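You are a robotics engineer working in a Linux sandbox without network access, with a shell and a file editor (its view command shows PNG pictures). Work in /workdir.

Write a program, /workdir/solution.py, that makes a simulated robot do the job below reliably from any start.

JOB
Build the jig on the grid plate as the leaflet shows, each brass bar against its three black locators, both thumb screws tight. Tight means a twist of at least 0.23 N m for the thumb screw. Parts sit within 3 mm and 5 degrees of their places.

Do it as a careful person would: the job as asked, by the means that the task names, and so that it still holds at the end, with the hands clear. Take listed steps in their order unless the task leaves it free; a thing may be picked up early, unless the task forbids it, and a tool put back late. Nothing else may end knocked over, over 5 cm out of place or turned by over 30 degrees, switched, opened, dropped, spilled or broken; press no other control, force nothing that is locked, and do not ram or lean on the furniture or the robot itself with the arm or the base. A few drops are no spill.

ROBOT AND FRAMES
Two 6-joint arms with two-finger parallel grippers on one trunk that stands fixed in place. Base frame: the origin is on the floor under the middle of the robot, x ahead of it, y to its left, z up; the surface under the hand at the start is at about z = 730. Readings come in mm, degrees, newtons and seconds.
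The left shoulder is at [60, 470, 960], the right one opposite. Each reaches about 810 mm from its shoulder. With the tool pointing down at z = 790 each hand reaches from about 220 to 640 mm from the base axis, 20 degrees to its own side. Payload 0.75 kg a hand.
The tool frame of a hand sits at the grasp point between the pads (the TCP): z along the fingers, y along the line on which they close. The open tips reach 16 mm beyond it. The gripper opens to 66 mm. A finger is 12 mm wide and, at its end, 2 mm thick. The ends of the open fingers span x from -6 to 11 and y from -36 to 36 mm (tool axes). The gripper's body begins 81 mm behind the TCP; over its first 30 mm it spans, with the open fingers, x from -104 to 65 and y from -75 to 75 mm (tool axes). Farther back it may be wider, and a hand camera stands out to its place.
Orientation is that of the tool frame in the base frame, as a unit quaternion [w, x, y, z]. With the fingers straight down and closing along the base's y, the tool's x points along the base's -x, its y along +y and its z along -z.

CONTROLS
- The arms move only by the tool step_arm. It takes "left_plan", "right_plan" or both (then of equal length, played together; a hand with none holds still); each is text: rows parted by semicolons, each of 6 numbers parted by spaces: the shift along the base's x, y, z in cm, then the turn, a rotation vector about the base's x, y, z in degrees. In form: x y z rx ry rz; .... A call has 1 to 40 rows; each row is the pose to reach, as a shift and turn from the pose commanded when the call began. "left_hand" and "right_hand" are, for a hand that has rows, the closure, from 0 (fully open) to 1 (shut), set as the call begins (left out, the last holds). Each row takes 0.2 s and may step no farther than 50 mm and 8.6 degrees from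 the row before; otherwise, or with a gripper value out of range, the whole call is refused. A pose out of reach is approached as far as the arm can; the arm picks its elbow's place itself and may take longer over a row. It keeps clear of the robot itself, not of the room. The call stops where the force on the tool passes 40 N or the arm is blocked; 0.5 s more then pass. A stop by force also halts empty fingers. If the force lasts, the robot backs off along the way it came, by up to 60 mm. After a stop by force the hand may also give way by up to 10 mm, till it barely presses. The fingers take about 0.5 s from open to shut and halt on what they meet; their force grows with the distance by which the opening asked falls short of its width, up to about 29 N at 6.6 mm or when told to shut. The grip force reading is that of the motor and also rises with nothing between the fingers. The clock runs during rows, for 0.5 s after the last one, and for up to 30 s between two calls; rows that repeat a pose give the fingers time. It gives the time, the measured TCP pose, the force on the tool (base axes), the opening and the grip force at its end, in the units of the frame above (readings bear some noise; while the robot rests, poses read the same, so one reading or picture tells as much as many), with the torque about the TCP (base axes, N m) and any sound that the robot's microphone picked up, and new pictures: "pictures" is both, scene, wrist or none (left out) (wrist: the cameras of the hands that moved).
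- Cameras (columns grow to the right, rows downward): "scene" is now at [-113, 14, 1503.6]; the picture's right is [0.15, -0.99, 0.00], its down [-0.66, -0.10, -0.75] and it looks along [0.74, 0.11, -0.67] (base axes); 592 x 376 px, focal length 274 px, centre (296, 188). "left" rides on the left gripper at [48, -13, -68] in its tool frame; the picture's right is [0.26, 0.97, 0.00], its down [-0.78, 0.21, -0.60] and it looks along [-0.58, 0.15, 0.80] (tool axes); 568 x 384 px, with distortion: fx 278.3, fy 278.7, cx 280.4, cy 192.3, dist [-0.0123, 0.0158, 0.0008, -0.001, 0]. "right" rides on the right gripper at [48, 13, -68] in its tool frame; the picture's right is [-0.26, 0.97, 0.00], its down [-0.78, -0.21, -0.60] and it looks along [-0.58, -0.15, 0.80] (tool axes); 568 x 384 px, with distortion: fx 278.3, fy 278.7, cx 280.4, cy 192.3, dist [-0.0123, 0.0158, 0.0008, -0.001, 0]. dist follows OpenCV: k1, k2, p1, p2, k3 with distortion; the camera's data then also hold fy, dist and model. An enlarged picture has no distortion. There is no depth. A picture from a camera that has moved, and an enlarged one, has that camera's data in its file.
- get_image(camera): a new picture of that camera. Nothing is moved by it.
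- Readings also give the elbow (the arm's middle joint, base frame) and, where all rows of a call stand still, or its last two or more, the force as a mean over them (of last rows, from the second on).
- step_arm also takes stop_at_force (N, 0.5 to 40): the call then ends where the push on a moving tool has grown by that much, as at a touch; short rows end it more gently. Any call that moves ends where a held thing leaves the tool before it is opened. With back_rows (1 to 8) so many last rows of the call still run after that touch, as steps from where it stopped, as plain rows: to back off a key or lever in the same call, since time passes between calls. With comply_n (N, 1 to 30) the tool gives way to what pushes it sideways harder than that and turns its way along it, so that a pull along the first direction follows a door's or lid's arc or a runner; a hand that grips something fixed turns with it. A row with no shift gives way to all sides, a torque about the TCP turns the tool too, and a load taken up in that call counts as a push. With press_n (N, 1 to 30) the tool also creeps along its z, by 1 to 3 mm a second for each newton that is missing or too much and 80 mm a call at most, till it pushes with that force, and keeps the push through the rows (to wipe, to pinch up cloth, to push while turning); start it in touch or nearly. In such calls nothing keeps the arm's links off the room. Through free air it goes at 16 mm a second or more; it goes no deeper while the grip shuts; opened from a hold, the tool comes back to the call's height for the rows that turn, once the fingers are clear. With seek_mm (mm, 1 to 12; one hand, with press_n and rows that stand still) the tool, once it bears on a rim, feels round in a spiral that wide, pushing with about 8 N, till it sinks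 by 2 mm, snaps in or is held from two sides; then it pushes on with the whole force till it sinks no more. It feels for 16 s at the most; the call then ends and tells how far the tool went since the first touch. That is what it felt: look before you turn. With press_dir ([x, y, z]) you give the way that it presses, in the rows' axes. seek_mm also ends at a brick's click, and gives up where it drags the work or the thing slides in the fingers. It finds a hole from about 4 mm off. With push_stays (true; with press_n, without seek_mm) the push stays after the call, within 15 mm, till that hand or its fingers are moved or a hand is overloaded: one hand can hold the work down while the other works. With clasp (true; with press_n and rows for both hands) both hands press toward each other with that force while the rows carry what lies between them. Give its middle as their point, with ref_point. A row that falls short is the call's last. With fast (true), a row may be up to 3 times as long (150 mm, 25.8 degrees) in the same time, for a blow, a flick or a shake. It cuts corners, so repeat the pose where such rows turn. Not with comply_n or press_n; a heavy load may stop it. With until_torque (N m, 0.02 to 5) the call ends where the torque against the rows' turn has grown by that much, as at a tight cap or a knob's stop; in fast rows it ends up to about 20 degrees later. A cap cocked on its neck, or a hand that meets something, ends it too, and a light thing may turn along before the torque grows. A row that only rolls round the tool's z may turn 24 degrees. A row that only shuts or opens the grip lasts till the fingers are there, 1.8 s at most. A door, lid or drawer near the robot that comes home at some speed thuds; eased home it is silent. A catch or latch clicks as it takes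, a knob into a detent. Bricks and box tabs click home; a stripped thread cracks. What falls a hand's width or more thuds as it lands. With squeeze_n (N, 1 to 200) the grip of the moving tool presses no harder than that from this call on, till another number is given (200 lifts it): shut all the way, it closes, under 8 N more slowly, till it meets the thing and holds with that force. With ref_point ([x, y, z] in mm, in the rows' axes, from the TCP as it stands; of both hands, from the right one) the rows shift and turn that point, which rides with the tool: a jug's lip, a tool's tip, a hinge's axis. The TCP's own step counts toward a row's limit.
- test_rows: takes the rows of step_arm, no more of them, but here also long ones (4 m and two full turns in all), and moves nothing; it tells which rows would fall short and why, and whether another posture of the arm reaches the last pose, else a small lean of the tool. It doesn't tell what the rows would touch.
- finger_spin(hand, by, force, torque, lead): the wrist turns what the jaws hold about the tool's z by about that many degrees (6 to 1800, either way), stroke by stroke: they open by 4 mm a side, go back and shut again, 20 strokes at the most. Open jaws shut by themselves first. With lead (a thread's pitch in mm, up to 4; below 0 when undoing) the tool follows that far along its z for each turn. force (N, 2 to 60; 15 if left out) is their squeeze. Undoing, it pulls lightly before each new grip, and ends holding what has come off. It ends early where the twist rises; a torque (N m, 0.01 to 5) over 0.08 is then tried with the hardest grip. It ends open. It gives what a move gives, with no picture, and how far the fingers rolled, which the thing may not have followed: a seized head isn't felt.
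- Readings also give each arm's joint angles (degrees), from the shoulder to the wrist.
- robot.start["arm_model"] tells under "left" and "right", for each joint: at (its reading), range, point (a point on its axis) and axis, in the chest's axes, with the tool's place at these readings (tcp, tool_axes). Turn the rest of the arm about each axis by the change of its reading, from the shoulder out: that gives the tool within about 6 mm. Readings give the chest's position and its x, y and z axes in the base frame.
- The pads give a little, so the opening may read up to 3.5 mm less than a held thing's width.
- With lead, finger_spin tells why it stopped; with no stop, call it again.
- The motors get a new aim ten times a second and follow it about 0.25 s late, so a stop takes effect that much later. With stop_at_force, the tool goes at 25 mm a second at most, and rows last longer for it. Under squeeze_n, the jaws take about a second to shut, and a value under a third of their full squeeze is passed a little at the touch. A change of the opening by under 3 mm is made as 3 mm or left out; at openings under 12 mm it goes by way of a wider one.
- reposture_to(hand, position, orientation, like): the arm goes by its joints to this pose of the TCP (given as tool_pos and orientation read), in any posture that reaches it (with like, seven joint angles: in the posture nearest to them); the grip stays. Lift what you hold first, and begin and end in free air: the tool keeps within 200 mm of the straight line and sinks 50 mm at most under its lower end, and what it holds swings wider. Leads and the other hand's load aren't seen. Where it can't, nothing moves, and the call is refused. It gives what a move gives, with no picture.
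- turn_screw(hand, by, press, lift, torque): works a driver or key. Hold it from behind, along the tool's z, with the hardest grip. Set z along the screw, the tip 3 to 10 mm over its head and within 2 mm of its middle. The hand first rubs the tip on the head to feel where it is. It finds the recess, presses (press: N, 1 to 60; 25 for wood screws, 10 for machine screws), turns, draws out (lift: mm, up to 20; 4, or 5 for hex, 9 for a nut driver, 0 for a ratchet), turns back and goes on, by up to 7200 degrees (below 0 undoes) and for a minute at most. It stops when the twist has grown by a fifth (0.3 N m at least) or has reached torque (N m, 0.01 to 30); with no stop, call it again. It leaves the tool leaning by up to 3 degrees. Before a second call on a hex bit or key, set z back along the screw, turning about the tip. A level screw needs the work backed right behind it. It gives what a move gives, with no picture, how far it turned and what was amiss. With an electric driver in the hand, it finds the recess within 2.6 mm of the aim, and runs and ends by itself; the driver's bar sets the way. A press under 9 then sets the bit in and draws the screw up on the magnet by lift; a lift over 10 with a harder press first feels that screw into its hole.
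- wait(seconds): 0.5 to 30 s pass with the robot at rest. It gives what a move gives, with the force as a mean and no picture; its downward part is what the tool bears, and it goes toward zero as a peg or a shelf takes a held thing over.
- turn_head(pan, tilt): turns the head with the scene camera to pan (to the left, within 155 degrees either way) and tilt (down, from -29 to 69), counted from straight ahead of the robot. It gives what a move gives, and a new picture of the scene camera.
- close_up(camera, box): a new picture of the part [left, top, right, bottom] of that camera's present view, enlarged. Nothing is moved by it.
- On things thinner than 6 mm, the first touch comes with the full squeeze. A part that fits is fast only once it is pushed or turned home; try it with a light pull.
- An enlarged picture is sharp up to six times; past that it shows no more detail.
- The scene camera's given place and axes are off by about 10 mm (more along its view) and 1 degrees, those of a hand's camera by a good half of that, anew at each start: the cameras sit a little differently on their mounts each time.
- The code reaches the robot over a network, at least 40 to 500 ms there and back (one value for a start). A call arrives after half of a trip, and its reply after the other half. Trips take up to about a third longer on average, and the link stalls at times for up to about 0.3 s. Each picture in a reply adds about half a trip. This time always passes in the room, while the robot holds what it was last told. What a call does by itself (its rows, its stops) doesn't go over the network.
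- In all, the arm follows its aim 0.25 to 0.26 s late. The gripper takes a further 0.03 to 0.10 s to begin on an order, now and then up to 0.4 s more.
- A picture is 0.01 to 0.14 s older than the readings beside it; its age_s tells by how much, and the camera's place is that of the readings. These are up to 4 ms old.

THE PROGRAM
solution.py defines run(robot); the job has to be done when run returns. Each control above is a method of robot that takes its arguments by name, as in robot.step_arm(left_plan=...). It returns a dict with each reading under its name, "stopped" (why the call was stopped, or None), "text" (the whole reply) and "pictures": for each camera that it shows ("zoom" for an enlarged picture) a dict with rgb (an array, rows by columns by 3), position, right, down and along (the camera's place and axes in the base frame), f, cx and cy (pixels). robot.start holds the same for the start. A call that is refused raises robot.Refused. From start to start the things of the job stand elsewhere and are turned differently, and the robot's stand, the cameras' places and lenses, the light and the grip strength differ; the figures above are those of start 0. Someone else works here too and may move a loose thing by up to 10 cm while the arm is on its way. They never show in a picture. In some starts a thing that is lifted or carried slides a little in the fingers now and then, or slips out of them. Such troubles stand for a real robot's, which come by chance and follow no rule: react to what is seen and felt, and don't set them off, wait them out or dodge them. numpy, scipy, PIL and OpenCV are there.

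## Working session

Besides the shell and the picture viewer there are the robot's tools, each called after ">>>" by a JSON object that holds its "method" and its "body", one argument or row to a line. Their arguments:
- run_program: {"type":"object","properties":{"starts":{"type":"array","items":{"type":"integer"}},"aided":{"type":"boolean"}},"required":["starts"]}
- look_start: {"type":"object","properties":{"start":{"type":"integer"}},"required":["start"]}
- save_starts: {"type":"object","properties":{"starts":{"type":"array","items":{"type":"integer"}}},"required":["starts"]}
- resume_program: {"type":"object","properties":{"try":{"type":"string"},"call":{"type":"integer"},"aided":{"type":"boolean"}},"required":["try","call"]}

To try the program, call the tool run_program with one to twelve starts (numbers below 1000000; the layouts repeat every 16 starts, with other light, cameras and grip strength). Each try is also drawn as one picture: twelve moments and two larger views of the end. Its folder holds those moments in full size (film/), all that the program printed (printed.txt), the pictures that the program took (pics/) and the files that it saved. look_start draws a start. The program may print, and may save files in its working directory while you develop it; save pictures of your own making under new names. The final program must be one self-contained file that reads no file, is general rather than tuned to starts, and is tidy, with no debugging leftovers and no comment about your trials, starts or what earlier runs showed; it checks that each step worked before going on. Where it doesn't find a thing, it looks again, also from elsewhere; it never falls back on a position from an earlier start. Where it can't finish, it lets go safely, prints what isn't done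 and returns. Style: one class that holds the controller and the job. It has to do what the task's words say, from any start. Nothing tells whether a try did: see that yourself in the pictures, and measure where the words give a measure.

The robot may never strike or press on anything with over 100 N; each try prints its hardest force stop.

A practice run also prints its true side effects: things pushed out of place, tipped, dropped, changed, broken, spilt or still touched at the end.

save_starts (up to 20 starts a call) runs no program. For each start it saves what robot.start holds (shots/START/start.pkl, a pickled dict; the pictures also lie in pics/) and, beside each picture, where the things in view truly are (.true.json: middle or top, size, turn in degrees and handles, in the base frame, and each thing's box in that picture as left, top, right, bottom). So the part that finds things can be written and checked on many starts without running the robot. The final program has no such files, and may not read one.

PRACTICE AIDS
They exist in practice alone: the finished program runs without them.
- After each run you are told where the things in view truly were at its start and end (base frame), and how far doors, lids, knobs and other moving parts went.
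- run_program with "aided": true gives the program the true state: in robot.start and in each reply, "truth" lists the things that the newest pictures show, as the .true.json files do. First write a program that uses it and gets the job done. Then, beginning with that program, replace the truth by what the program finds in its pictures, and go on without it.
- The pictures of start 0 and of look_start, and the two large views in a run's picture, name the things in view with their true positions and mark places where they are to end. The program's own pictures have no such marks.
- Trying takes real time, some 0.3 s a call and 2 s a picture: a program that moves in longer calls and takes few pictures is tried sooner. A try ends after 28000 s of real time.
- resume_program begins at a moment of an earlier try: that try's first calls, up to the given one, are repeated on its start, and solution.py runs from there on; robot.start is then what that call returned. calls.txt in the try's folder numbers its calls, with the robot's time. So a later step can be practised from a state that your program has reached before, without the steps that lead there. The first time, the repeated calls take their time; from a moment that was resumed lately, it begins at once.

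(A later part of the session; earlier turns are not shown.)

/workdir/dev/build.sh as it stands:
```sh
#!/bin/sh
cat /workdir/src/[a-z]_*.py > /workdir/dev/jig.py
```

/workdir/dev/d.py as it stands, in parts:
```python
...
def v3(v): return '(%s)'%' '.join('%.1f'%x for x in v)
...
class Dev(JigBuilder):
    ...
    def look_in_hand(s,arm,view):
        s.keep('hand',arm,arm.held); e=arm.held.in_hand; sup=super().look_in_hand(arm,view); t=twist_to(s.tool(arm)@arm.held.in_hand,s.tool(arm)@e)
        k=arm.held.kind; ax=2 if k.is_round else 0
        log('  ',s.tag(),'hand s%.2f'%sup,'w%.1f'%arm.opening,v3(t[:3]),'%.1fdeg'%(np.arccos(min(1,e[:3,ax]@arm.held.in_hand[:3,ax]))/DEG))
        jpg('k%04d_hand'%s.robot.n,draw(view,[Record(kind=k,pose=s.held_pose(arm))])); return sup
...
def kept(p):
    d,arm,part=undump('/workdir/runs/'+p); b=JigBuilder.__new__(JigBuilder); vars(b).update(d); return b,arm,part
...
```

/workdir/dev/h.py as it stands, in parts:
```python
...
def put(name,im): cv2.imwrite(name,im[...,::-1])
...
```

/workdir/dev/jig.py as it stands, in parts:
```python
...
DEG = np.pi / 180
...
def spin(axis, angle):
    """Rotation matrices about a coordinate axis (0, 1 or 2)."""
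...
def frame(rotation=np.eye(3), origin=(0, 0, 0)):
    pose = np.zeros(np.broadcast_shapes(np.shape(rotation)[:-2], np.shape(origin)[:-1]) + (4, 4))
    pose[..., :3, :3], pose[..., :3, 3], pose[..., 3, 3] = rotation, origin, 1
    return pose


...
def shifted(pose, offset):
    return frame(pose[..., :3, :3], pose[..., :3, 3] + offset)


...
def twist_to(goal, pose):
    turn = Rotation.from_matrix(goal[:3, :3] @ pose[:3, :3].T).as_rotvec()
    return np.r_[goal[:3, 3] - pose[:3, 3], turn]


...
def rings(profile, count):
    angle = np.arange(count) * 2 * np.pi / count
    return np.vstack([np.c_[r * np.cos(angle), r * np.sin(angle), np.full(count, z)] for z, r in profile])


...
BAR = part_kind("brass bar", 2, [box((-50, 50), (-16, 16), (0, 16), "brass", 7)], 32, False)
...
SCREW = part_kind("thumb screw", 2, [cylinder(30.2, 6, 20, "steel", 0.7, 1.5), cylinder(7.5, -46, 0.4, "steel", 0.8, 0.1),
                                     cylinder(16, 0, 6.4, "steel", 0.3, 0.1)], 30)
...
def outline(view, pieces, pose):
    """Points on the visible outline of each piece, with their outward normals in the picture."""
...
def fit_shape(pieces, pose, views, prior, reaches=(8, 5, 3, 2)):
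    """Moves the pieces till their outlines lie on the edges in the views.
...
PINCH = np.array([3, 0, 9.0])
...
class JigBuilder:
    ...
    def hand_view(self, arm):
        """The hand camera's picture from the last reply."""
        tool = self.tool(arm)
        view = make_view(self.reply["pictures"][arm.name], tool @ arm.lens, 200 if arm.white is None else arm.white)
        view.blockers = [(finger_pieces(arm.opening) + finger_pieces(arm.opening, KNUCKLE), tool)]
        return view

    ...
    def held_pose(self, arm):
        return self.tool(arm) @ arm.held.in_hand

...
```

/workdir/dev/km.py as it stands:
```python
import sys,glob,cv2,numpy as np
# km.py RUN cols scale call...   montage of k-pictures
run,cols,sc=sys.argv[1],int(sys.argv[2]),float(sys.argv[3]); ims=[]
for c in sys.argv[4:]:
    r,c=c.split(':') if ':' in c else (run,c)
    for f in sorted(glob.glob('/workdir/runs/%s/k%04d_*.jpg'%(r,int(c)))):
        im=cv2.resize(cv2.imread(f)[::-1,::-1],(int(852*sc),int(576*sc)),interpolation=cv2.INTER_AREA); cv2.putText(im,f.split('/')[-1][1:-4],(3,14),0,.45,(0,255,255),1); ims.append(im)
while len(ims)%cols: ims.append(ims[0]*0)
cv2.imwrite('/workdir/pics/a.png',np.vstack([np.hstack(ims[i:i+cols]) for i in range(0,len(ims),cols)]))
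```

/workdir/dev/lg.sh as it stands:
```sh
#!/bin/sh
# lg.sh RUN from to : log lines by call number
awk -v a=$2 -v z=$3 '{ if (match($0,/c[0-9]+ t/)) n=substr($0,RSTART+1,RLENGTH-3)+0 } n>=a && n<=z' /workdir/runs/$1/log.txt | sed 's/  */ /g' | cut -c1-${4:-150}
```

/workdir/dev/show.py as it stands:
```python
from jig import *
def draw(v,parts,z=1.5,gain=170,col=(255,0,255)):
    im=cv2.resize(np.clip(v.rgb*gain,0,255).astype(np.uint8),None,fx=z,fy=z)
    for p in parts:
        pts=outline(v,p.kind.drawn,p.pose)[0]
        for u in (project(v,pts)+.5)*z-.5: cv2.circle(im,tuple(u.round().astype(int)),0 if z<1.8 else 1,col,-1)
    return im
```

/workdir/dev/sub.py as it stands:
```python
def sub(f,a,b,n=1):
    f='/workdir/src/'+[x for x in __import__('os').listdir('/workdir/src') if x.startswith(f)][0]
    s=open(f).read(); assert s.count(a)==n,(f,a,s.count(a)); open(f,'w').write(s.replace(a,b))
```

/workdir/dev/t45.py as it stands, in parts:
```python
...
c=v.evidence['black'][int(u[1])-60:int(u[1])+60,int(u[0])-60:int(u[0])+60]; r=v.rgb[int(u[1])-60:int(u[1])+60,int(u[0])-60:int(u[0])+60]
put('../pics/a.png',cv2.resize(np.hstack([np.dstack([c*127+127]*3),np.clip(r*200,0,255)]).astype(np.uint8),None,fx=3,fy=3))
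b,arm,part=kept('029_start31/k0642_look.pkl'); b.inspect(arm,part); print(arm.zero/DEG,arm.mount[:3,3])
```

View /workdir/pics/b.png

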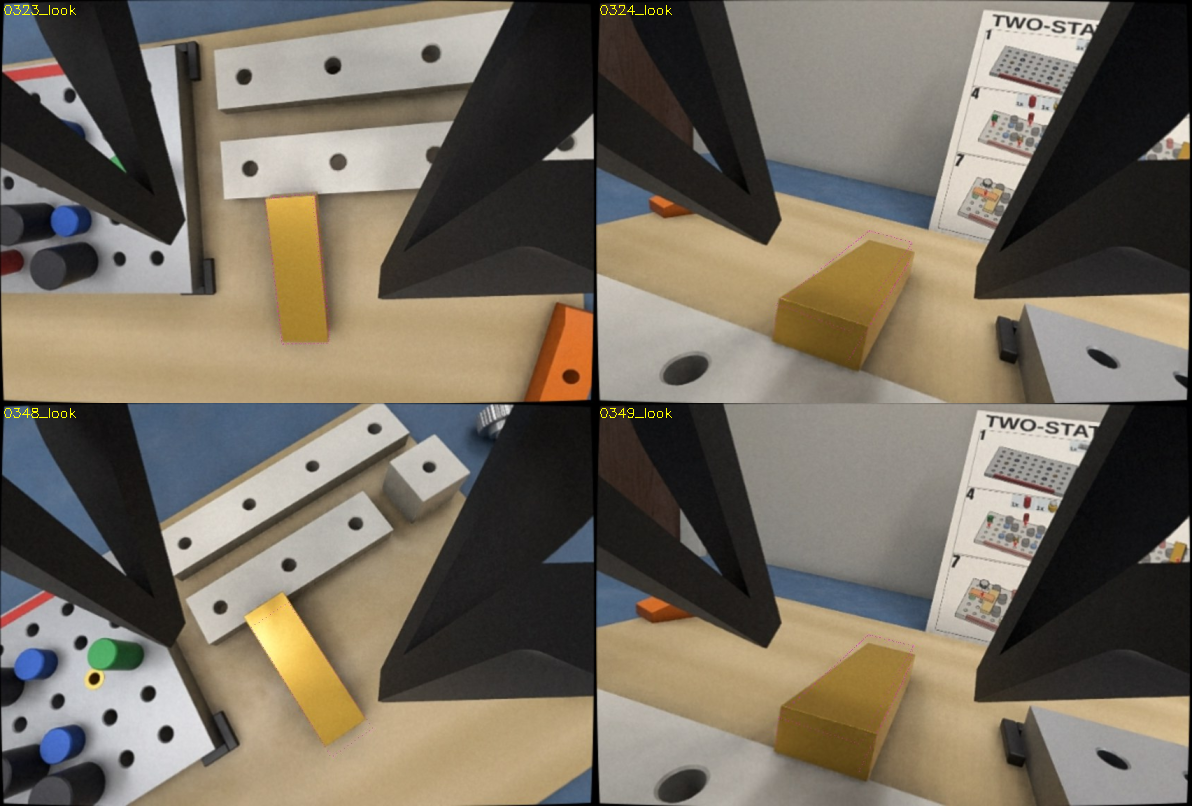

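View /workdir/pics/a.png

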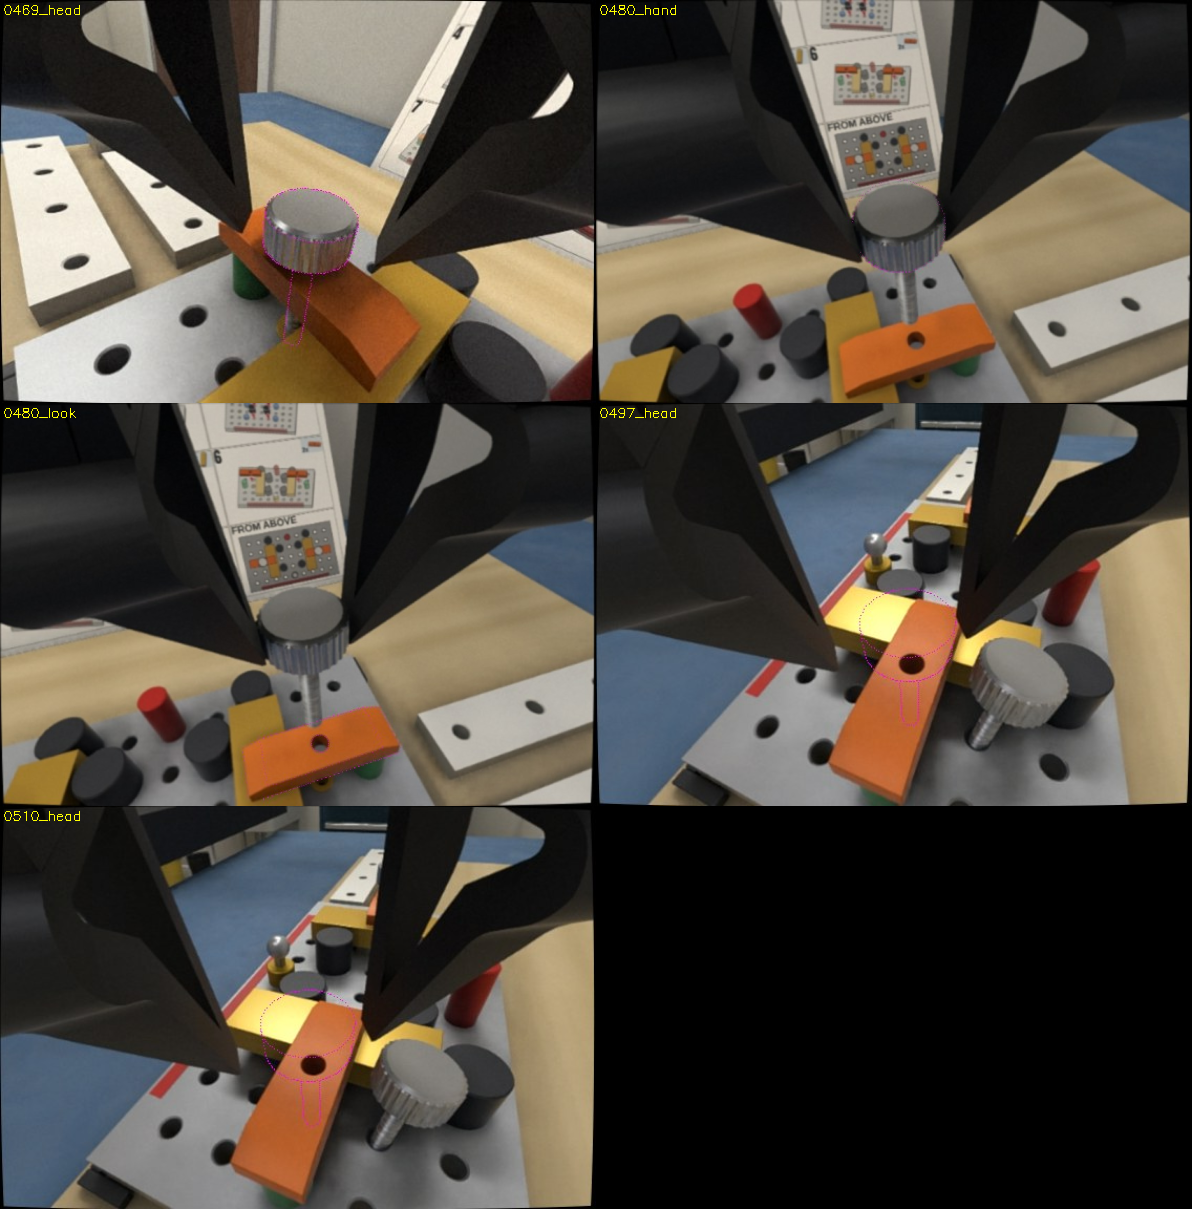

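```bash
cd /workdir/dev; cat h.py; cat t37.py t39.py; cd ..; grep -H "STOP\|FAILED" runs/02[6-9]*/log.txt runs/030*/log.txt | grep -v "FAILED the \(left\|right\) arm was" | sed 's/runs.//; s/.log.txt//; s/  */ /g; s/; the command.*//' | cut -c1-120 | uniq -f2 -c | head -70
```

```text
"""dev harness"""
from jig import *
from show import draw
import pickle, time, sys
np.set_printoptions(precision=2,suppress=True,linewidth=200)
KN={k.name:k for k in KINDS}
class Pk(pickle.Pickler):
    def persistent_id(s,o):
        if o is FIXTURES: return 'FIX'
        for k in KINDS:
            if o is k: return k.name
            if o is k.pieces: return 'p:'+k.name
class Up(pickle.Unpickler):
    def persistent_load(s,i): return FIXTURES if i=='FIX' else KN[i[2:]].pieces if i[:2]=='p:' else KN[i]
def dump(o,p):
    with open(p,'wb') as f: Pk(f).dump(o)
def undump(p): return Up(open(p,'rb')).load()
def save(b,p='state.pkl'): dump({k:v for k,v in vars(b).items() if k!='robot'},p)
def load(robot,p,cls=None):
    cls=cls or JigBuilder; b=cls.__new__(cls); vars(b).update(undump(p if p[0]=='/' else '/workdir/runs/'+p)); b.robot=robot; return b
def put(name,im): cv2.imwrite(name,im[...,::-1])
def tilt(pose): return np.arccos(pose[2,2].clip(-1,1))/DEG
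def ps(p): return '%s %s t%.0f y%.0f %s f%.2f s%.2f'%(p.kind.name,p.pose[:3,3].round(1),tilt(p.pose),heading(p.pose[:3,2 if p.kind.is_round else 0])/DEG,p.stance,p.fill,p.support)
from d import *
import glob
def cases(runs):
  for run in runs:
    seq=[]
    for f in sorted(glob.glob('/workdir/runs/%s/k*_[lh][oa]*.pkl'%run),key=lambda f:(f[-13:-9],f[-8]=='l')):
        b,arm,part=kept(f[14:])
        if 'hand' in f: seq.append((b,arm)); continue
        sl=[s for s in b.slots() if s.kind is part.kind and length(s.pose[:3,3]-part.pose[:3,3])<8]
        if sl and part.kind.is_round and seq and hasattr(part,'in_hand'): yield run[4:]+' '+f[-13:-9],seq,part.pose@inverse(part.in_hand),sl[0],part
        seq=[]
if __name__=='__main__':
  E=[]
  for name,seq,tool,slot,part in cases(sys.argv[2:]):
    b,arm=seq[0]; h0=arm.held.in_hand.copy(); m=carry(h0,[part.kind.middle])[0]; h=shifted(h0,-m[1]*Y); out=[h]; sups=[]
    h=h0
    for b,arm in seq[:2]:
        arm.held.in_hand=h; sups.append(b.look_in_hand(arm,b.hand_view(arm))); h=arm.held.in_hand
    out+=[h,part.in_hand]
    cam=tool@arm.lens; ray=unit(slot.pose[:3,3]+part.kind.middle-cam[:3,3]); u=unit(ray*[1,1,0]); w=np.cross(Z,u)
    e=[[(carry(tool@x,[[0,0,-6]])[0]-slot.pose[:3,3]+6*Z)@a for a in(u,w,Z)] for x in out]; E.append(e)
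    if sys.argv[1]=='v' or sys.argv[1]=='b' and length(np.array(e[1][:2]))>1.8: print(name,part.kind.name[:4],'ray%.0f'%(np.arcsin(-ray[2])/DEG),*map(v3,e),np.round(sups,2))
  E=np.array(E); print(len(E),'mean',*map(v3,E.mean(0)),'\n med',*map(v3,np.median(E,0)),'\n rms',*[x.round(2) for x in np.sqrt((E**2).mean(0))],'\n mad',*[x.round(2) for x in np.median(abs(E),0)])
from d import *
import glob
# regression of looks: t39.py glob [kind]
R=[]
for f in sorted(glob.glob('/workdir/runs/%s/k*_[lh][oa]*.pkl'%sys.argv[1])):
    b,arm,part=kept(f[14:])
    if len(sys.argv)>2 and part.kind.name!=sys.argv[2]: continue
    v=b.hand_view(arm)
    if 'hand' in f:
        s=b.look_in_hand(arm,v); R.append((1,s))
        if s<.42: print(f[18:-4],part.kind.name,'s%.2f'%s)
    else:
        n=b.look_at(arm,part,v); R.append((n.fill,n.support))
        if n.fill<.35 or n.support<.5 or length(n.pose[:3,3]-part.pose[:3,3])>9: print(f[18:-4],ps(n),v3(n.pose[:3,3]-part.pose[:3,3]))
R=np.array(R); print(len(R),np.percentile(R,[2,10,50],0))
      1 026_start0:c318 t694 FAILED the brass bar is not where it was
      6 026_start0:c369 t798 FAILED no hand can take the brass bar
      1 026_start3:c246 t601 FAILED the red pin is not where it was
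      1 026_start3:c335 t877 FAILED the red pin can't be turned the right way
      1 026_start3:c537 t1376 FAILED the strap is not where it was
      2 026_start3:c664 t1722 FAILED the thumb screw does not draw in
     13 026_start3:c771 t2015 FAILED no loose thumb screw is seen
      1 026_start5:c326 t787 FAILED the strap is not where it was
      1 026_start5:c518 t1353 FAILED the thumb screw does not draw in
      7 026_start5:c527 t1362 FAILED no loose thumb screw is seen
      1 027_start15:c370 t810 FAILED the heel post does not sit in its place
      1 027_start15:c406 t889 FAILED the brass bar is not held well
      6 027_start15:c423 t921 FAILED the brass bar is not where it was
      1 027_start4:c371 t791 FAILED the fingers missed the strap
      1 027_start9:c288 t643 FAILED the red pin does not sit in its place
      7 027_start9:c359 t807 FAILED the brass bar is not where it was
      1 028_start7:c66 t163 FAILED the pad is not held well
      1 028_start7: c215 t516 STOP the right arm was stopped in row 9 (right hand): the held thing left the tool
      1 028_start7:c323 t779 FAILED the red pin is not where it was
      1 028_start7:c441 t1068 FAILED the brass bar does not sit in its place
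      1 028_start7: c476 t1150 STOP the right arm was stopped in row 6 (right hand): the held thing left the tool
      1 028_start7:c532 t1277 FAILED the strap is not where it was
      1 028_start7:c621 t1543 FAILED no hand can take the thumb screw
      1 028_start7: c650 t1614 STOP the right arm was stopped in row 6 (right hand): the held thing left the tool
      1 028_start8:c53 t114 FAILED the pad is not where it was
      1 028_start8: c155 t308 STOP the right arm was stopped in row 6 (right hand): the held thing left the tool
      1 028_start8:c348 t715 FAILED the heel post does not sit in its place
      1 029_start29:c377 t769 FAILED the fingers did not get round the brass bar
      1 029_start29:c448 t918 FAILED the strap does not sit in its place
      1 029_start31: c183 t383 STOP the right arm was stopped in row 7 (right hand): the held thing left the tool
      1 029_start31: c198 t429 STOP the right arm was stopped in row 6 (right hand): the held thing left the tool
      1 029_start31: c215 t462 STOP the left arm was stopped in row 6 (left hand): the held thing left the tool
      1 029_start31: c232 t511 STOP the left arm was stopped in row 7 (left hand): the held thing left the tool
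      1 029_start31: c290 t637 STOP the right arm was stopped in row 5 (right hand): the held thing left the tool
      1 029_start31:c398 t992 FAILED no loose locator is seen
      6 029_start31:c596 t1461 FAILED no hand can take the strap
      1 030_start16: c210 t436 STOP the left arm was stopped in row 6 (left hand): the held thing left the tool
      1 030_start16:c536 t1195 FAILED the thumb screw is not where it was
      1 030_start26:c60 t138 FAILED the pad is not held well
      1 030_start26: c315 t688 STOP the left arm was stopped in row 6 (left hand): the held thing left the tool
      7 030_start26:c324 t712 FAILED the brass bar is not where it was
      2 030_start27:c50 t112 FAILED the pad is not where it was
      1 030_start28: c148 t348 STOP the left arm was stopped in row 12 (left hand): the held thing left the tool
      1 030_start28: c177 t423 STOP the right arm was stopped in row 5 (right hand): the held thing left the tool
      1 030_start28: c387 t889 STOP the right arm was stopped in row 6 (right hand): the held thing left the tool
      8 030_start28:c497 t1229 FAILED the thumb screw is not seen in its place
```

```bash
cd /workdir/dev; cat show.py; cat > t47.py <<'E'
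from d import *
b,arm,part=kept(sys.argv[1]); v=b.hand_view(arm)
orig=jig.fit_shape; ims=[]
def fs(p,start,views,prior,re):
    pose,s=orig(p,start,views,prior,re); t=twist_to(pose,b.held_pose(arm)); print('s%.2f'%s,v3(t[:3]),'%.0f'%(np.arccos(min(1,pose[:3,2]@b.held_pose(arm)[:3,2]))/DEG))
    ims.append(draw(views[0],[Record(kind=part.kind,pose=pose)])[::-1,::-1][220:560,330:580]); return pose,s
jig.fit_shape=fs
b.look_in_hand(arm,v)
while len(ims)%5: ims.append(ims[0]*0)
put('../pics/a.png',np.vstack([np.hstack(ims[i:i+5]) for i in range(0,len(ims),5)]))
E
OMP_NUM_THREADS=1 python3 t47.py 030_start28/k0480_hand.pkl
```

```text
from jig import *
def draw(v,parts,z=1.5,gain=170,col=(255,0,255)):
    im=cv2.resize(np.clip(v.rgb*gain,0,255).astype(np.uint8),None,fx=z,fy=z)
    for p in parts:
        pts=outline(v,p.kind.drawn,p.pose)[0]
        for u in (project(v,pts)+.5)*z-.5: cv2.circle(im,tuple(u.round().astype(int)),0 if z<1.8 else 1,col,-1)
    return im
s0.44 (0.2 -0.3 2.1) 2
s0.29 (0.5 -0.2 -7.0) 4
s0.49 (-1.5 0.3 0.9) 7
s0.39 (3.9 -0.0 0.6) 17
s0.38 (1.4 -0.4 -10.3) 5
s0.43 (-0.5 -0.1 3.0) 2
s0.33 (-1.1 0.4 -3.8) 15
s0.48 (8.9 -0.1 -1.0) 36
s0.20 (-7.5 0.3 0.8) 34
s0.62 (8.0 0.7 2.4) 40
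```

View /workdir/pics/a.png

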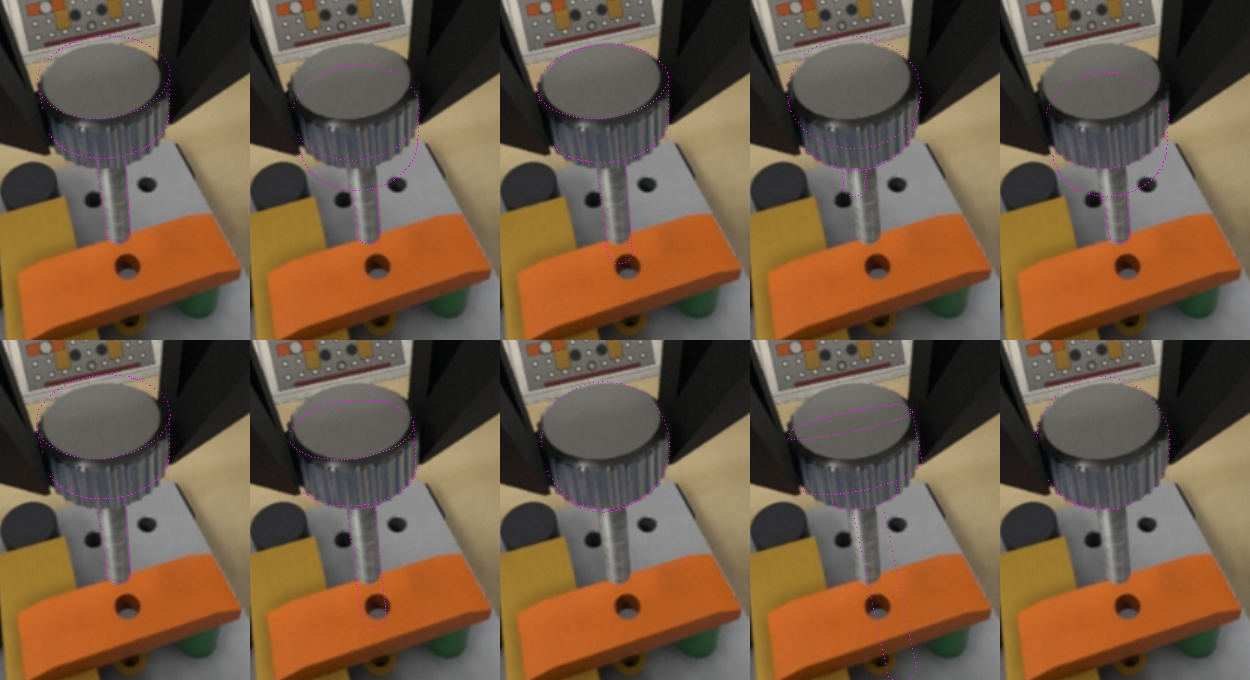

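```bash
cd /workdir; cat > dev/t48.py <<'E'
import glob,re,numpy as np
S=[]
for f in sorted(glob.glob('/workdir/runs/02[7-9]*/log.txt')+glob.glob('/workdir/runs/03*/log.txt')):
    kind=None;k=0
    for l in open(f):
        if 'FILL' in l: kind=l.split('FILL ')[1].split(' (')[0]
        if 'plan' in l: k=0
        m=re.search(r'c(\d+) t\d+ hand s(\S+) w(\S+) \((.*)\) (\S+)deg',l)
        if m:
            k+=1; d=np.array(m[4].split(),float); S.append((kind,float(m[2])))
            if float(m[5])>7 or np.linalg.norm(d)>(4 if k>1 else 6) or float(m[2])<.4: print(f[14:-8],kind,k,m[1],'s',m[2],d,m[5])
for k in set(x for x,_ in S): print(k,np.percentile([s for x,s in S if x==k],[3,10,50,90]).round(2))
E
python3 dev/t48.py
```

```text
027_start15 pad 1 99 s 0.36 [ 4.4 -3.2 -3.2] 8.5
027_start15 pad 2 115 s 0.46 [ 6.9  3.7 -0.8] 24.3
027_start15 heel post 1 344 s 0.80 [-0.8 -0.1 -2.9] 14.3
027_start15 heel post 2 359 s 0.63 [ 4.7  4.9 -3.8] 3.0
027_start15 brass bar 2 406 s 0.28 [ 0.2  0.1 -0.2] 0.4
027_start4 thumb screw 2 446 s 0.66 [-0.   0.   1.8] 8.1
027_start9 red pin 5 266 s 0.39 [0.2 0.2 0.1] 0.4
028_start7 pad 2 66 s 0.08 [-0.2  0.1 -0.4] 1.7
028_start7 red pin 1 338 s 0.45 [-1.3  4.8  5.3] 55.4
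028_start7 brass bar 2 494 s 0.39 [ 0.1 -0.1  0.1] 0.4
028_start7 strap 2 551 s 0.33 [-0.1 -1.3 -1.3] 2.0
028_start8 pad 2 70 s 0.69 [ 2.6  0.6 -1.8] 9.3
029_start31 pad 4 128 s 0.57 [ 0.3 -0.2 -0.2] 7.6
029_start31 locator 1 323 s 0.60 [-0.3  0.3 -2.3] 7.5
030_start16 thumb screw 1 552 s 0.35 [-2.  -0.5 -9.4] 41.4
030_start26 pad 1 60 s 0.30 [ 0.1  1.4 -1.3] 6.5
030_start28 thumb screw 2 480 s 0.52 [8.  0.7 2.4] 40.4
datum ball [0.5  0.52 0.56 0.69]
pad [0.46 0.57 0.69 0.77]
red pin [0.4  0.51 0.7  0.79]
heel post [0.59 0.64 0.78 0.85]
locator [0.58 0.63 0.76 0.86]
brass bar [0.4  0.5  0.62 0.77]
thumb screw [0.46 0.57 0.69 0.77]
strap [0.42 0.47 0.7  0.78]
```

```bash
cd /workdir; sh dev/lg.sh 030_start16 505 575 | cut -c1-130; python3 dev/km.py 030_start16 3 0.55 536 548 552 553 030_start26:60 028_start7:338 027_start15:115 028_start7:551
```

```text
 c505 t1044 head (0.5 -0.4 2.8)
 c508 t1051 stroke n25 5.1s Tz 0.16 g 33.3 F (-22.4 9.8 1.9) miss (-0.0 -1.9 -1.0) -0.6deg
 c509 t1057 head (0.6 -0.3 2.5)
 c510 t1062 stroke n25 5.2s Tz 0.22 g 32.9 F (-18.2 7.8 2.8) miss (-0.2 -1.0 1.8) 0.2deg
 c511 t1067 head (0.6 -0.4 2.0)
 c512 t1072 stroke n25 5.2s Tz 0.14 g 33.2 F (-20.5 10.2 2.9) miss (0.4 -0.8 0.8) -0.2deg
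 c513 t1078 head (0.5 -0.4 1.3)
 c515 t1084 stroke n25 5.1s Tz 0.15 g 32.8 F (-22.6 10.1 3.2) miss (0.5 -0.4 0.1) -0.5deg
 c516 t1090 head (0.7 -0.4 1.1)
 c517 t1095 stroke n25 5.1s Tz 0.21 g 33.0 F (-21.7 9.0 2.0) miss (0.2 -1.6 1.3) -0.1deg
 c518 t1100 head (0.7 -0.5 0.6)
 c519 t1105 stroke n25 5.2s Tz 0.18 g 33.4 F (-24.4 11.2 4.0) miss (0.6 -1.1 1.2) -0.5deg
 c520 t1111 head (0.9 -0.6 0.4)
 c521 t1116 stroke n25 5.1s Tz 0.23 g 33.0 F (-19.4 7.6 1.6) miss (-0.1 -1.6 1.3) 0.1deg
 c522 t1121 head (0.8 -0.6 -0.2)
 c523 t1126 stroke n25 5.1s Tz 0.3 g 32.7 F (-20.9 8.6 3.1) miss (-0.1 -2.9 1.1) 0.2deg
 c524 t1132 head (0.7 -0.4 -0.4)
 c525 t1137 stroke n25 5.1s Tz 0.38 g 31.8 F (-21.0 7.4 2.4) miss (-0.1 -3.4 1.8) 0.1deg
 c526 t1142 head (0.8 -0.6 -0.2)
 c527 t1148 stroke n25 5.2s Tz 0.48 g 32.8 F (-21.6 9.4 4.5) miss (0.3 -1.4 1.0) 0.3deg
 c528 t1153 head (0.9 -0.7 -0.4)
 c529 t1158 stroke n25 5.2s Tz 0.4 g 32.5 F (-21.7 9.2 3.0) miss (0.2 -0.6 1.0) 0.3deg
 c530 t1164 head (0.9 -0.8 -0.2)
 c531 t1169 stroke n25 5.2s Tz 0.45 g 32.7 F (-21.9 8.9 2.0) miss (0.0 -2.0 0.1) 0.4deg
c533 t1173 FILL thumb screw (0.0 -90.0 40.0)
 plan right c0.1 tilt27 az-37 op48 direct 0.4s
 c535 t1182 look thumb screw [ -58.5 -326.5 14. ] t180 y57 inverted f0.87 s0.42 d (-2.6 0.4 9.6) 0.6s
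 plan right c8.9 tilt50 az58 op48 via (-191.3 -244.0 -18.0)askew 6.6s
 c536 t1195 look thumb screw [ -61. -349.4 40. ] t0 y-81 level f0.70 s0.33 d (-2.5 -22.9 26.0) 0.7s
c536 t1195 FAILED the thumb screw is not where it was
 in_place True strap [ -1. -91.8 28. ] t0 y90 level f0.67 s0.69
c544 t1200 survey 1.6s 20
 thumb screw [ -57.5 -330.7 7.3] t77 y144 askew f0.66 s0.39
 in_place True brass bar [-3.2 59.8 12. ] t0 y0 level f0.79 s0.84
 in_place True brass bar [ -3.7 -59.5 12. ] t0 y0 level f0.90 s0.78
 in_place True strap [-0. 89.4 28. ] t0 y91 level f0.56 s0.73
c544 t1200 FILL thumb screw (0.0 -90.0 40.0)
 c544 t1200 seek thumb screw (-67.7 -323.2 10.2)
 c545 t1206 look thumb screw [ -55.2 -332.4 5.6] t67 y140 askew f0.76 s0.52 d (-0.0 0.3 1.0) 0.6s
 plan right c0.0 tilt32 az-40 op48 direct 0.4s
 c546 t1210 look thumb screw [ -52. -332.8 13.2] t106 y135 askew f0.66 s0.50 d (3.2 -0.5 7.6) 0.7s
 plan right c2.0 tilt47 az-54 op48 direct 0.4s
 c552 t1223 hand s0.35 w29.8 (-2.0 -0.5 -9.4) 41.4deg
 c553 t1226 hand s0.42 w29.8 (0.3 -1.2 -0.2) 3.2deg
 c560 t1237 hand s0.55 w29.6 (0.2 -0.8 0.1) 5.5deg
 c571 t1252 hand s0.74 w29.4 (-0.1 0.2 -0.0) 2.1deg
```

View /workdir/pics/a.png

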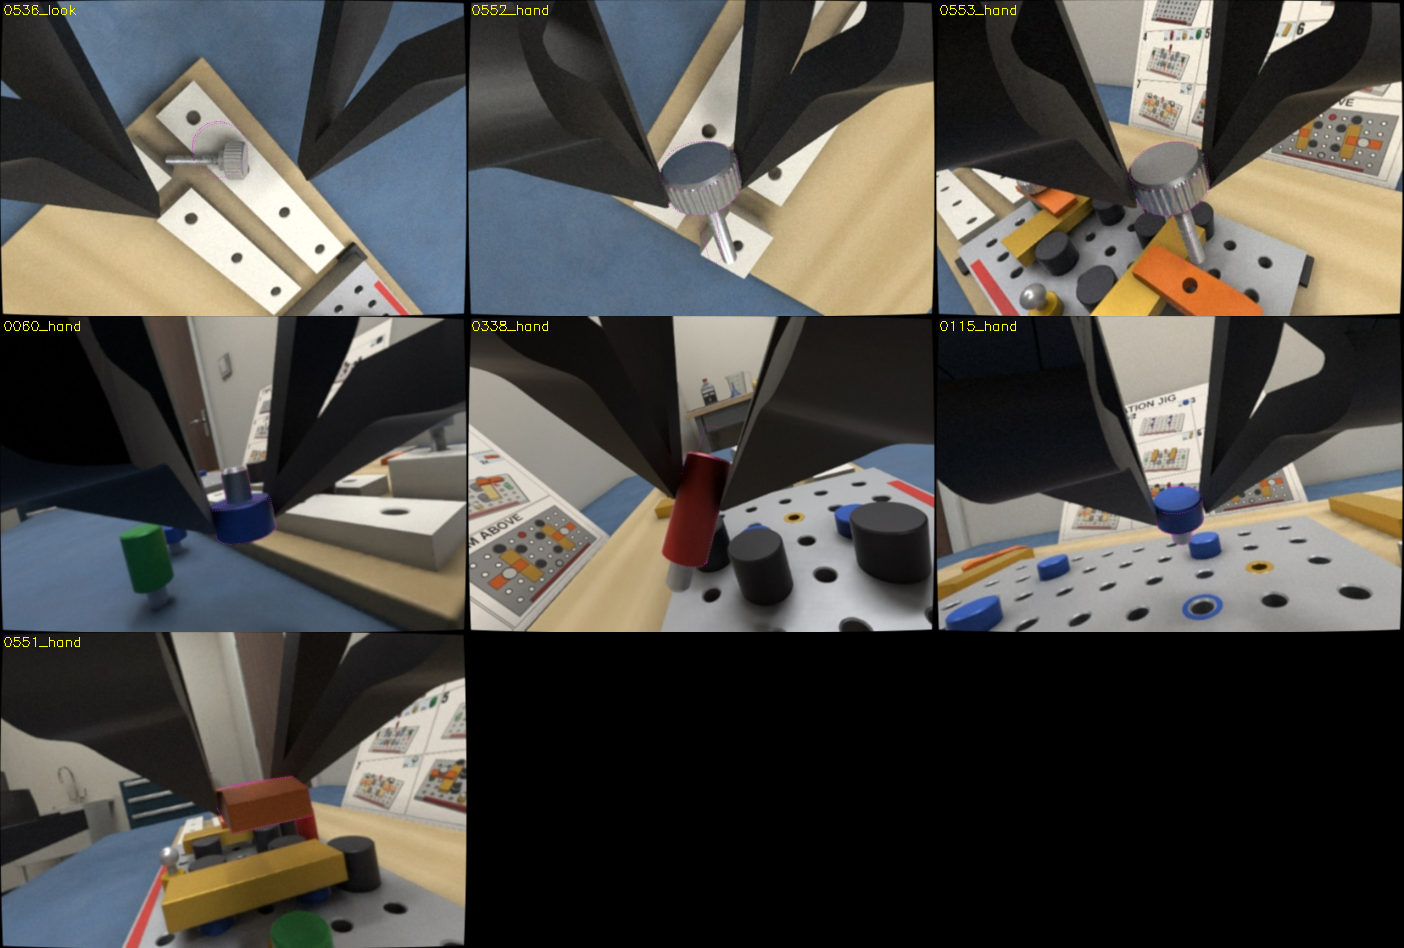

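```bash
cd /workdir/dev; cat sub.py; cat t38.py; cat t19.py t11.py; ls ../runs/0{27,28,29,30}*/k*_hand.pkl | wc -l;  ls ../runs/0{27,28,29,30}*/k*_look.pkl | wc -l; du -sh ../runs; df -h /workdir | tail -1
```

```text
def sub(f,a,b,n=1):
    f='/workdir/src/'+[x for x in __import__('os').listdir('/workdir/src') if x.startswith(f)][0]
    s=open(f).read(); assert s.count(a)==n,(f,a,s.count(a)); open(f,'w').write(s.replace(a,b))
from t37 import *
import jig
C=[(n,[(b,a,a.held.in_hand.copy(),b.hand_view(a)) for b,a in seq],t,s,p) for n,seq,t,s,p in cases(['026_start0','026_start10','026_start3','026_start5','027_start1','027_start4','027_start9','027_start15'])]
def look(self,arm,view,sig,rot):
        part, tool = arm.held, self.tool(arm)
        along = 2 if part.kind.is_round else 0
        expected = part.in_hand
        view=Record(**vars(view)); view.blockers = view.blockers + self.obstacles(part)
        def prior(pose):
            local = inverse(tool) @ pose
            middle = carry(local, [part.kind.middle])[0]
            d=carry(pose,[part.kind.middle])[0]-carry(start,[part.kind.middle])[0]
            ray=unit(carry(start,[part.kind.middle])[0]-view.pose[:3,3])
            drift = twist_to(pose, start) / ([5] * 3 + [rot * DEG] * 3)
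            return np.r_[middle[1] / 0.7, local[1, along] / (2 * DEG), drift, d@ray/sig]
        best = (0.0, tool @ expected)
        for pivot in np.array([0, 15, -15, 35, -35, 60, -60, 85, -85]) * DEG:
            start = tool @ frame(spin(1, pivot), PINCH) @ frame(origin=-PINCH) @ expected
            pose, support = fit_shape(part.kind.drawn, start, [view], prior, (14, 9, 6, 4, 3, 2))
            best = max(best, (support - 0.12 * bool(pivot), pose), key=itemgetter(0))
            if best[0] > 0.5: break
        part.in_hand = inverse(tool) @ best[1]
        return best[0]
for bias,sig,rot in eval(sys.argv[1]):
  jig.EDGE_BIAS=bias; E=[]
  for name,seq,tool,slot,part in C:
    h=seq[0][2]
    for b,arm,_,v in seq[:2]:
        arm.held.in_hand=h; look(b,arm,v,sig,rot); h=arm.held.in_hand
    cam=tool@arm.lens; ray=unit(slot.pose[:3,3]+part.kind.middle-cam[:3,3]); u=unit(ray*[1,1,0]); w=np.cross(Z,u)
    E.append([(carry(tool@h,[[0,0,-6]])[0]-slot.pose[:3,3]+6*Z)@a for a in(u,w,Z)])
  E=np.array(E); print(bias,sig,rot,len(E),'mean',E.mean(0),'rms',np.sqrt((E**2).mean(0)),'sd',E.std(0),'mad',np.median(abs(E),0),'n>1.5',(length(E[:,:2])>1.5).sum(),'max',np.sort(length(E[:,:2]))[-4:],flush=True)
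from h import *
from scenes import PC
import os
S=pickle.load(open('scenes.pkl','rb'))
def builder(s):
    b=load(None,'015_start5/state.pkl'); d=np.r_[np.subtract((520,-20),PC[s]),0]
    for a in b.arms: a.zero=np.zeros(6); a.tip=np.eye(4); a.mount=frame(origin=a.shoulder-[*PC[s],762])
    b.deck=(b.deck[0],frame(origin=-np.r_[PC[s],762])); b.steps=leaflet_steps()
    f=f'/tmp/parts{s}.pkl'
    if not os.path.exists(f):
        v,T=S[s]; v.blockers=[(FIXTURES,ORIGIN)]; dump(find_parts(v,[(k,k.count) for k in KINDS],[],v.blockers),f)
    b.parts=undump(f); return b
if __name__=='__main__':
  for s in map(int,sys.argv[1:]):
    b=builder(s); txt='%d:'%s; t=time.time()
    for slot in b.slots():
        c=b.loose_parts(slot.kind)
        if not c: txt+=' [MISSING %s]'%slot.kind.name; continue
        p=max(c,key=lambda p:p.pose[1,3]*np.sign(slot.pose[1,3])); rests=[]; hist=''; what='%s %s t%d y%d'%(p.kind.name,p.pose[:3,3].round().astype(int),tilt(p.pose),heading(p.pose[:3,2*p.kind.is_round])/DEG)
        for k in range(6):
            plan=b.plan_move(p,slot,rests) or b.plan_turn(p) or b.plan_move(p,slot,rests,slack=1.5)
            if plan is None: hist+=' NONE'; break
            if plan.goal is slot: hist+=' %.0f'%plan.cost if hist or plan.cost>6 else ''; break
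            hist+=' turn' if plan.goal is None else ' via%.0f'%plan.cost
            p.pose=plan.turned if plan.goal is None else nudged(plan.goal.pose,np.r_[2,-2,-.5,0,0,.03])
        if hist: txt+=' [%s:%s]'%(what,hist)
        p.pose=slot.pose; slot.part=p
    print(txt,'%.0fs'%(time.time()-t),flush=True)
from show import *
import pickle,time,sys
np.set_printoptions(precision=1,suppress=True,linewidth=200)
S=pickle.load(open('scenes.pkl','rb')); ims=[]
K={'pad':PAD,'locator':LOCATOR,'post':POST,'bar':BAR,'strap':STRAP}
for s in map(int,sys.argv[1:]):
    v,T=S[s]; sup=[(FIXTURES,ORIGIN)]; v.blockers=sup; t=time.time()
    P=find_parts(v,[(k,k.count) for k in KINDS],[],sup)
    txt='%d n=%d %.1fs'%(s,len(P),time.time()-t)
    for t in T:
        k=K.get(t.kind)
        if k is None or not in_picture(v,project(v,t.c),12): continue
        c=[(length(carry(p.pose,[[0,0,(k.skin[:,2].max()+k.foot)/2]])[0]-t.c),p) for p in P if p.kind is k]
        if not c: txt+=' | MISS %s'%t.kind; continue
        d,p=min(c,key=lambda x:x[0]); tilt=np.arccos(p.pose[2,2].clip(-1,1))/DEG
        if d>3 or abs(tilt-t.tilt)>8 or p.fill<.5: txt+=' | %s %s d%.0f tilt %d/%d f%.2f s%.2f'%(t.kind,t.c[:2],d,tilt,t.tilt,p.fill,p.support)
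    txt+=' ||'+''.join(' %s %s %d f%.2f s%.2f;'%(p.kind.name[-4:],p.pose[:3,3].round().astype(int),np.arccos(p.pose[2,2].clip(-1,1))/DEG,p.fill,p.support) for p in P if p.kind is SCREW or (p.kind is BALL or p.kind is RED_PIN) and p.fill<.5)
    print(txt,flush=True); ims.append(draw(v,P,1.5)[30:600,:1680])
cv2.imwrite('../pics/a.png',np.vstack(ims[:3])[...,::-1])
734
736
9.5G	../runs
/dev/vda        252G   11G   71G  14% /
```

```bash
cd /workdir/dev; export OMP_NUM_THREADS=1; R=$(ls ../runs | grep '^0\(2[789]\|30\)'); (time python3 t37.py q $R) 2>&1 | tail -8; cat > t49.py <<'E'
from d import *
import glob
# in-hand supports by kind; prints large changes
R={}
for f in sorted(glob.glob('/workdir/runs/0[23][0789]_*/k*_hand.pkl')):
    if f[14:17]<'027': continue
    b,arm,part=kept(f[14:])
    if len(sys.argv)>1 and part.kind.name not in sys.argv[1:]: continue
    e=part.in_hand; s=b.look_in_hand(arm,b.hand_view(arm)); ax=2*part.kind.is_round
    a=np.arccos(min(1,e[:3,ax]@part.in_hand[:3,ax]))/DEG; R.setdefault(part.kind.name,[]).append((s,a))
    if s<.38 or a>9: print(f[14:-9],part.kind.name,'s%.2f %.0fdeg'%(s,a))
for k,v in R.items(): print(k,len(v),np.percentile(np.array(v)[:,0],[3,10,50]),np.percentile(np.array(v)[:,1],[50,90]))
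E
python3 t49.py 'thumb screw'
```

```text
225 mean (0.1 -0.1 0.5) (0.2 -0.0 0.1) (0.2 0.0 0.1) 
 med (0.2 -0.1 0.4) (0.0 0.0 0.0) (0.0 0.0 0.0) 
 rms [1.28 0.6  1.29] [0.69 0.22 0.46] [0.55 0.2  0.23] 
 mad [0.53 0.32 0.61] [0.01 0.   0.  ] [0. 0. 0.]

real	0m30.326s
user	0m19.135s
sys	0m2.975s
030_start16/k0552 thumb screw s0.35 41deg
030_start28/k0480 thumb screw s0.52 40deg
thumb screw 51 [0.47 0.57 0.69] [0.85 5.21]
```

```bash
cd /workdir/dev; export OMP_NUM_THREADS=1; cat > /tmp/e.py <<'E'
from sub import sub
sub('b','''KINDS = [BAR,''','''SCREW.drawn += [Record(points=rings([(SCREW.high, 13.6)], 48), colour="steel", hides=False)]
KINDS = [BAR,''')
sub('o','[SCREW.drawn[0], SCREW.drawn[-1]]','[SCREW.drawn[0], *SCREW.drawn[-2:]]')
sub('o','''        best = (0.0, tool @ expected)
        for drop, pivot in [(0, 0), (6, 0), (0, 15), (0, -15), (12, 0), (-6, 0), (6, 20), (6, -20),
                            (0, 35), (0, -35), (0, 60), (0, -60), (0, 85), (0, -85)]:
            start = shifted(tool @ frame(spin(1, pivot * DEG), PINCH) @ frame(origin=-PINCH) @ expected, -drop * Z)
            pose, support = fit_shape(part.kind.drawn, start, [view], prior, (14, 9, 6, 4, 3, 2))
            best = max(best, (support - 0.1 * bool(drop or pivot), pose), key=itemgetter(0))
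            if best[0] > 0.5:
                break
''','''        best, usual = (0.0, tool @ expected), len(outline(view, part.kind.drawn, tool @ expected)[0])
        for drop, pivot in [(0, 0), (2, 0), (6, 0), (0, 15), (0, -15), (12, 0), (-6, 0), (6, 20), (6, -20),
                            (0, 35), (0, -35), (0, 60), (0, -60), (0, 85), (0, -85)]:
            start = shifted(tool @ frame(spin(1, pivot * DEG), PINCH) @ frame(origin=-PINCH) @ expected, -drop * Z)
            for reaches in ((14, 9, 6, 4, 3, 2), (5, 4, 3, 2)):
                pose, support = fit_shape(part.kind.drawn, start, [view], prior, reaches)
                support *= min(len(outline(view, part.kind.drawn, pose)[0]) / (usual + 1), 1) ** 0.5
                best = max(best, (support - 0.01 * min(abs(drop) + abs(pivot), 10), pose), key=itemgetter(0))
            if best[0] > 0.5:
                break
''')
E
python3 /tmp/e.py; sh build.sh; python3 t49.py 'thumb screw'; R=$(ls ../runs | grep '^0\(2[789]\|30\)'); python3 t37.py q $R; python3 t47.py 030_start28/k0480_hand.pkl
```

```text
030_start16/k0552 thumb screw s0.35 41deg
030_start28/k0480 thumb screw s0.52 40deg
thumb screw 51 [0.47 0.57 0.69] [0.85 5.21]
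225 mean (0.1 -0.1 0.5) (0.2 -0.0 0.1) (0.2 0.0 0.1) 
 med (0.2 -0.1 0.4) (0.0 0.0 0.0) (0.0 0.0 0.0) 
 rms [1.28 0.6  1.29] [0.69 0.22 0.46] [0.55 0.2  0.23] 
 mad [0.53 0.32 0.61] [0.01 0.   0.  ] [0. 0. 0.]
s0.44 (0.2 -0.3 2.1) 2
s0.29 (0.5 -0.2 -7.0) 4
s0.49 (-1.5 0.3 0.9) 7
s0.39 (3.9 -0.0 0.6) 17
s0.38 (1.4 -0.4 -10.3) 5
s0.43 (-0.5 -0.1 3.0) 2
s0.33 (-1.1 0.4 -3.8) 15
s0.48 (8.9 -0.1 -1.0) 36
s0.20 (-7.5 0.3 0.8) 34
s0.62 (8.0 0.7 2.4) 40Traceback (most recent call last):
  File "/tmp/e.py", line 1, in <module>
    from sub import sub
ModuleNotFoundError: No module named 'sub'
```

```bash
cd /workdir/dev; export OMP_NUM_THREADS=1; R=$(ls ../runs | grep '^0\(2[67]\)'); python3 t37.py q $R;  PYTHONPATH=. python3 /tmp/e.py; sh build.sh; python3 t49.py 'thumb screw';  python3 t37.py q $R; python3 t47.py 030_start28/k0480_hand.pkl
```

```text
98 mean (0.4 -0.0 0.8) (0.4 0.0 0.4) (0.6 0.0 0.2) 
 med (0.4 0.1 0.5) (0.2 0.0 0.3) (0.5 0.0 0.2) 
 rms [1.66 0.7  1.53] [0.75 0.37 0.65] [0.94 0.37 0.45] 
 mad [0.62 0.32 0.8 ] [0.35 0.2  0.33] [0.51 0.22 0.26]
030_start16/k0552 thumb screw s0.32 40deg
thumb screw 51 [0.47 0.52 0.66] [0.85 5.03]
98 mean (0.4 -0.0 0.8) (0.4 0.1 0.4) (0.6 0.0 0.2) 
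 med (0.4 0.1 0.5) (0.2 0.0 0.3) (0.5 0.0 0.2) 
 rms [1.66 0.7  1.53] [0.76 0.36 0.65] [0.94 0.37 0.45] 
 mad [0.62 0.32 0.8 ] [0.36 0.2  0.32] [0.51 0.22 0.26]
s0.65 (-0.1 -0.0 0.1) 1
s0.65 (-0.1 -0.0 0.1) 1
```

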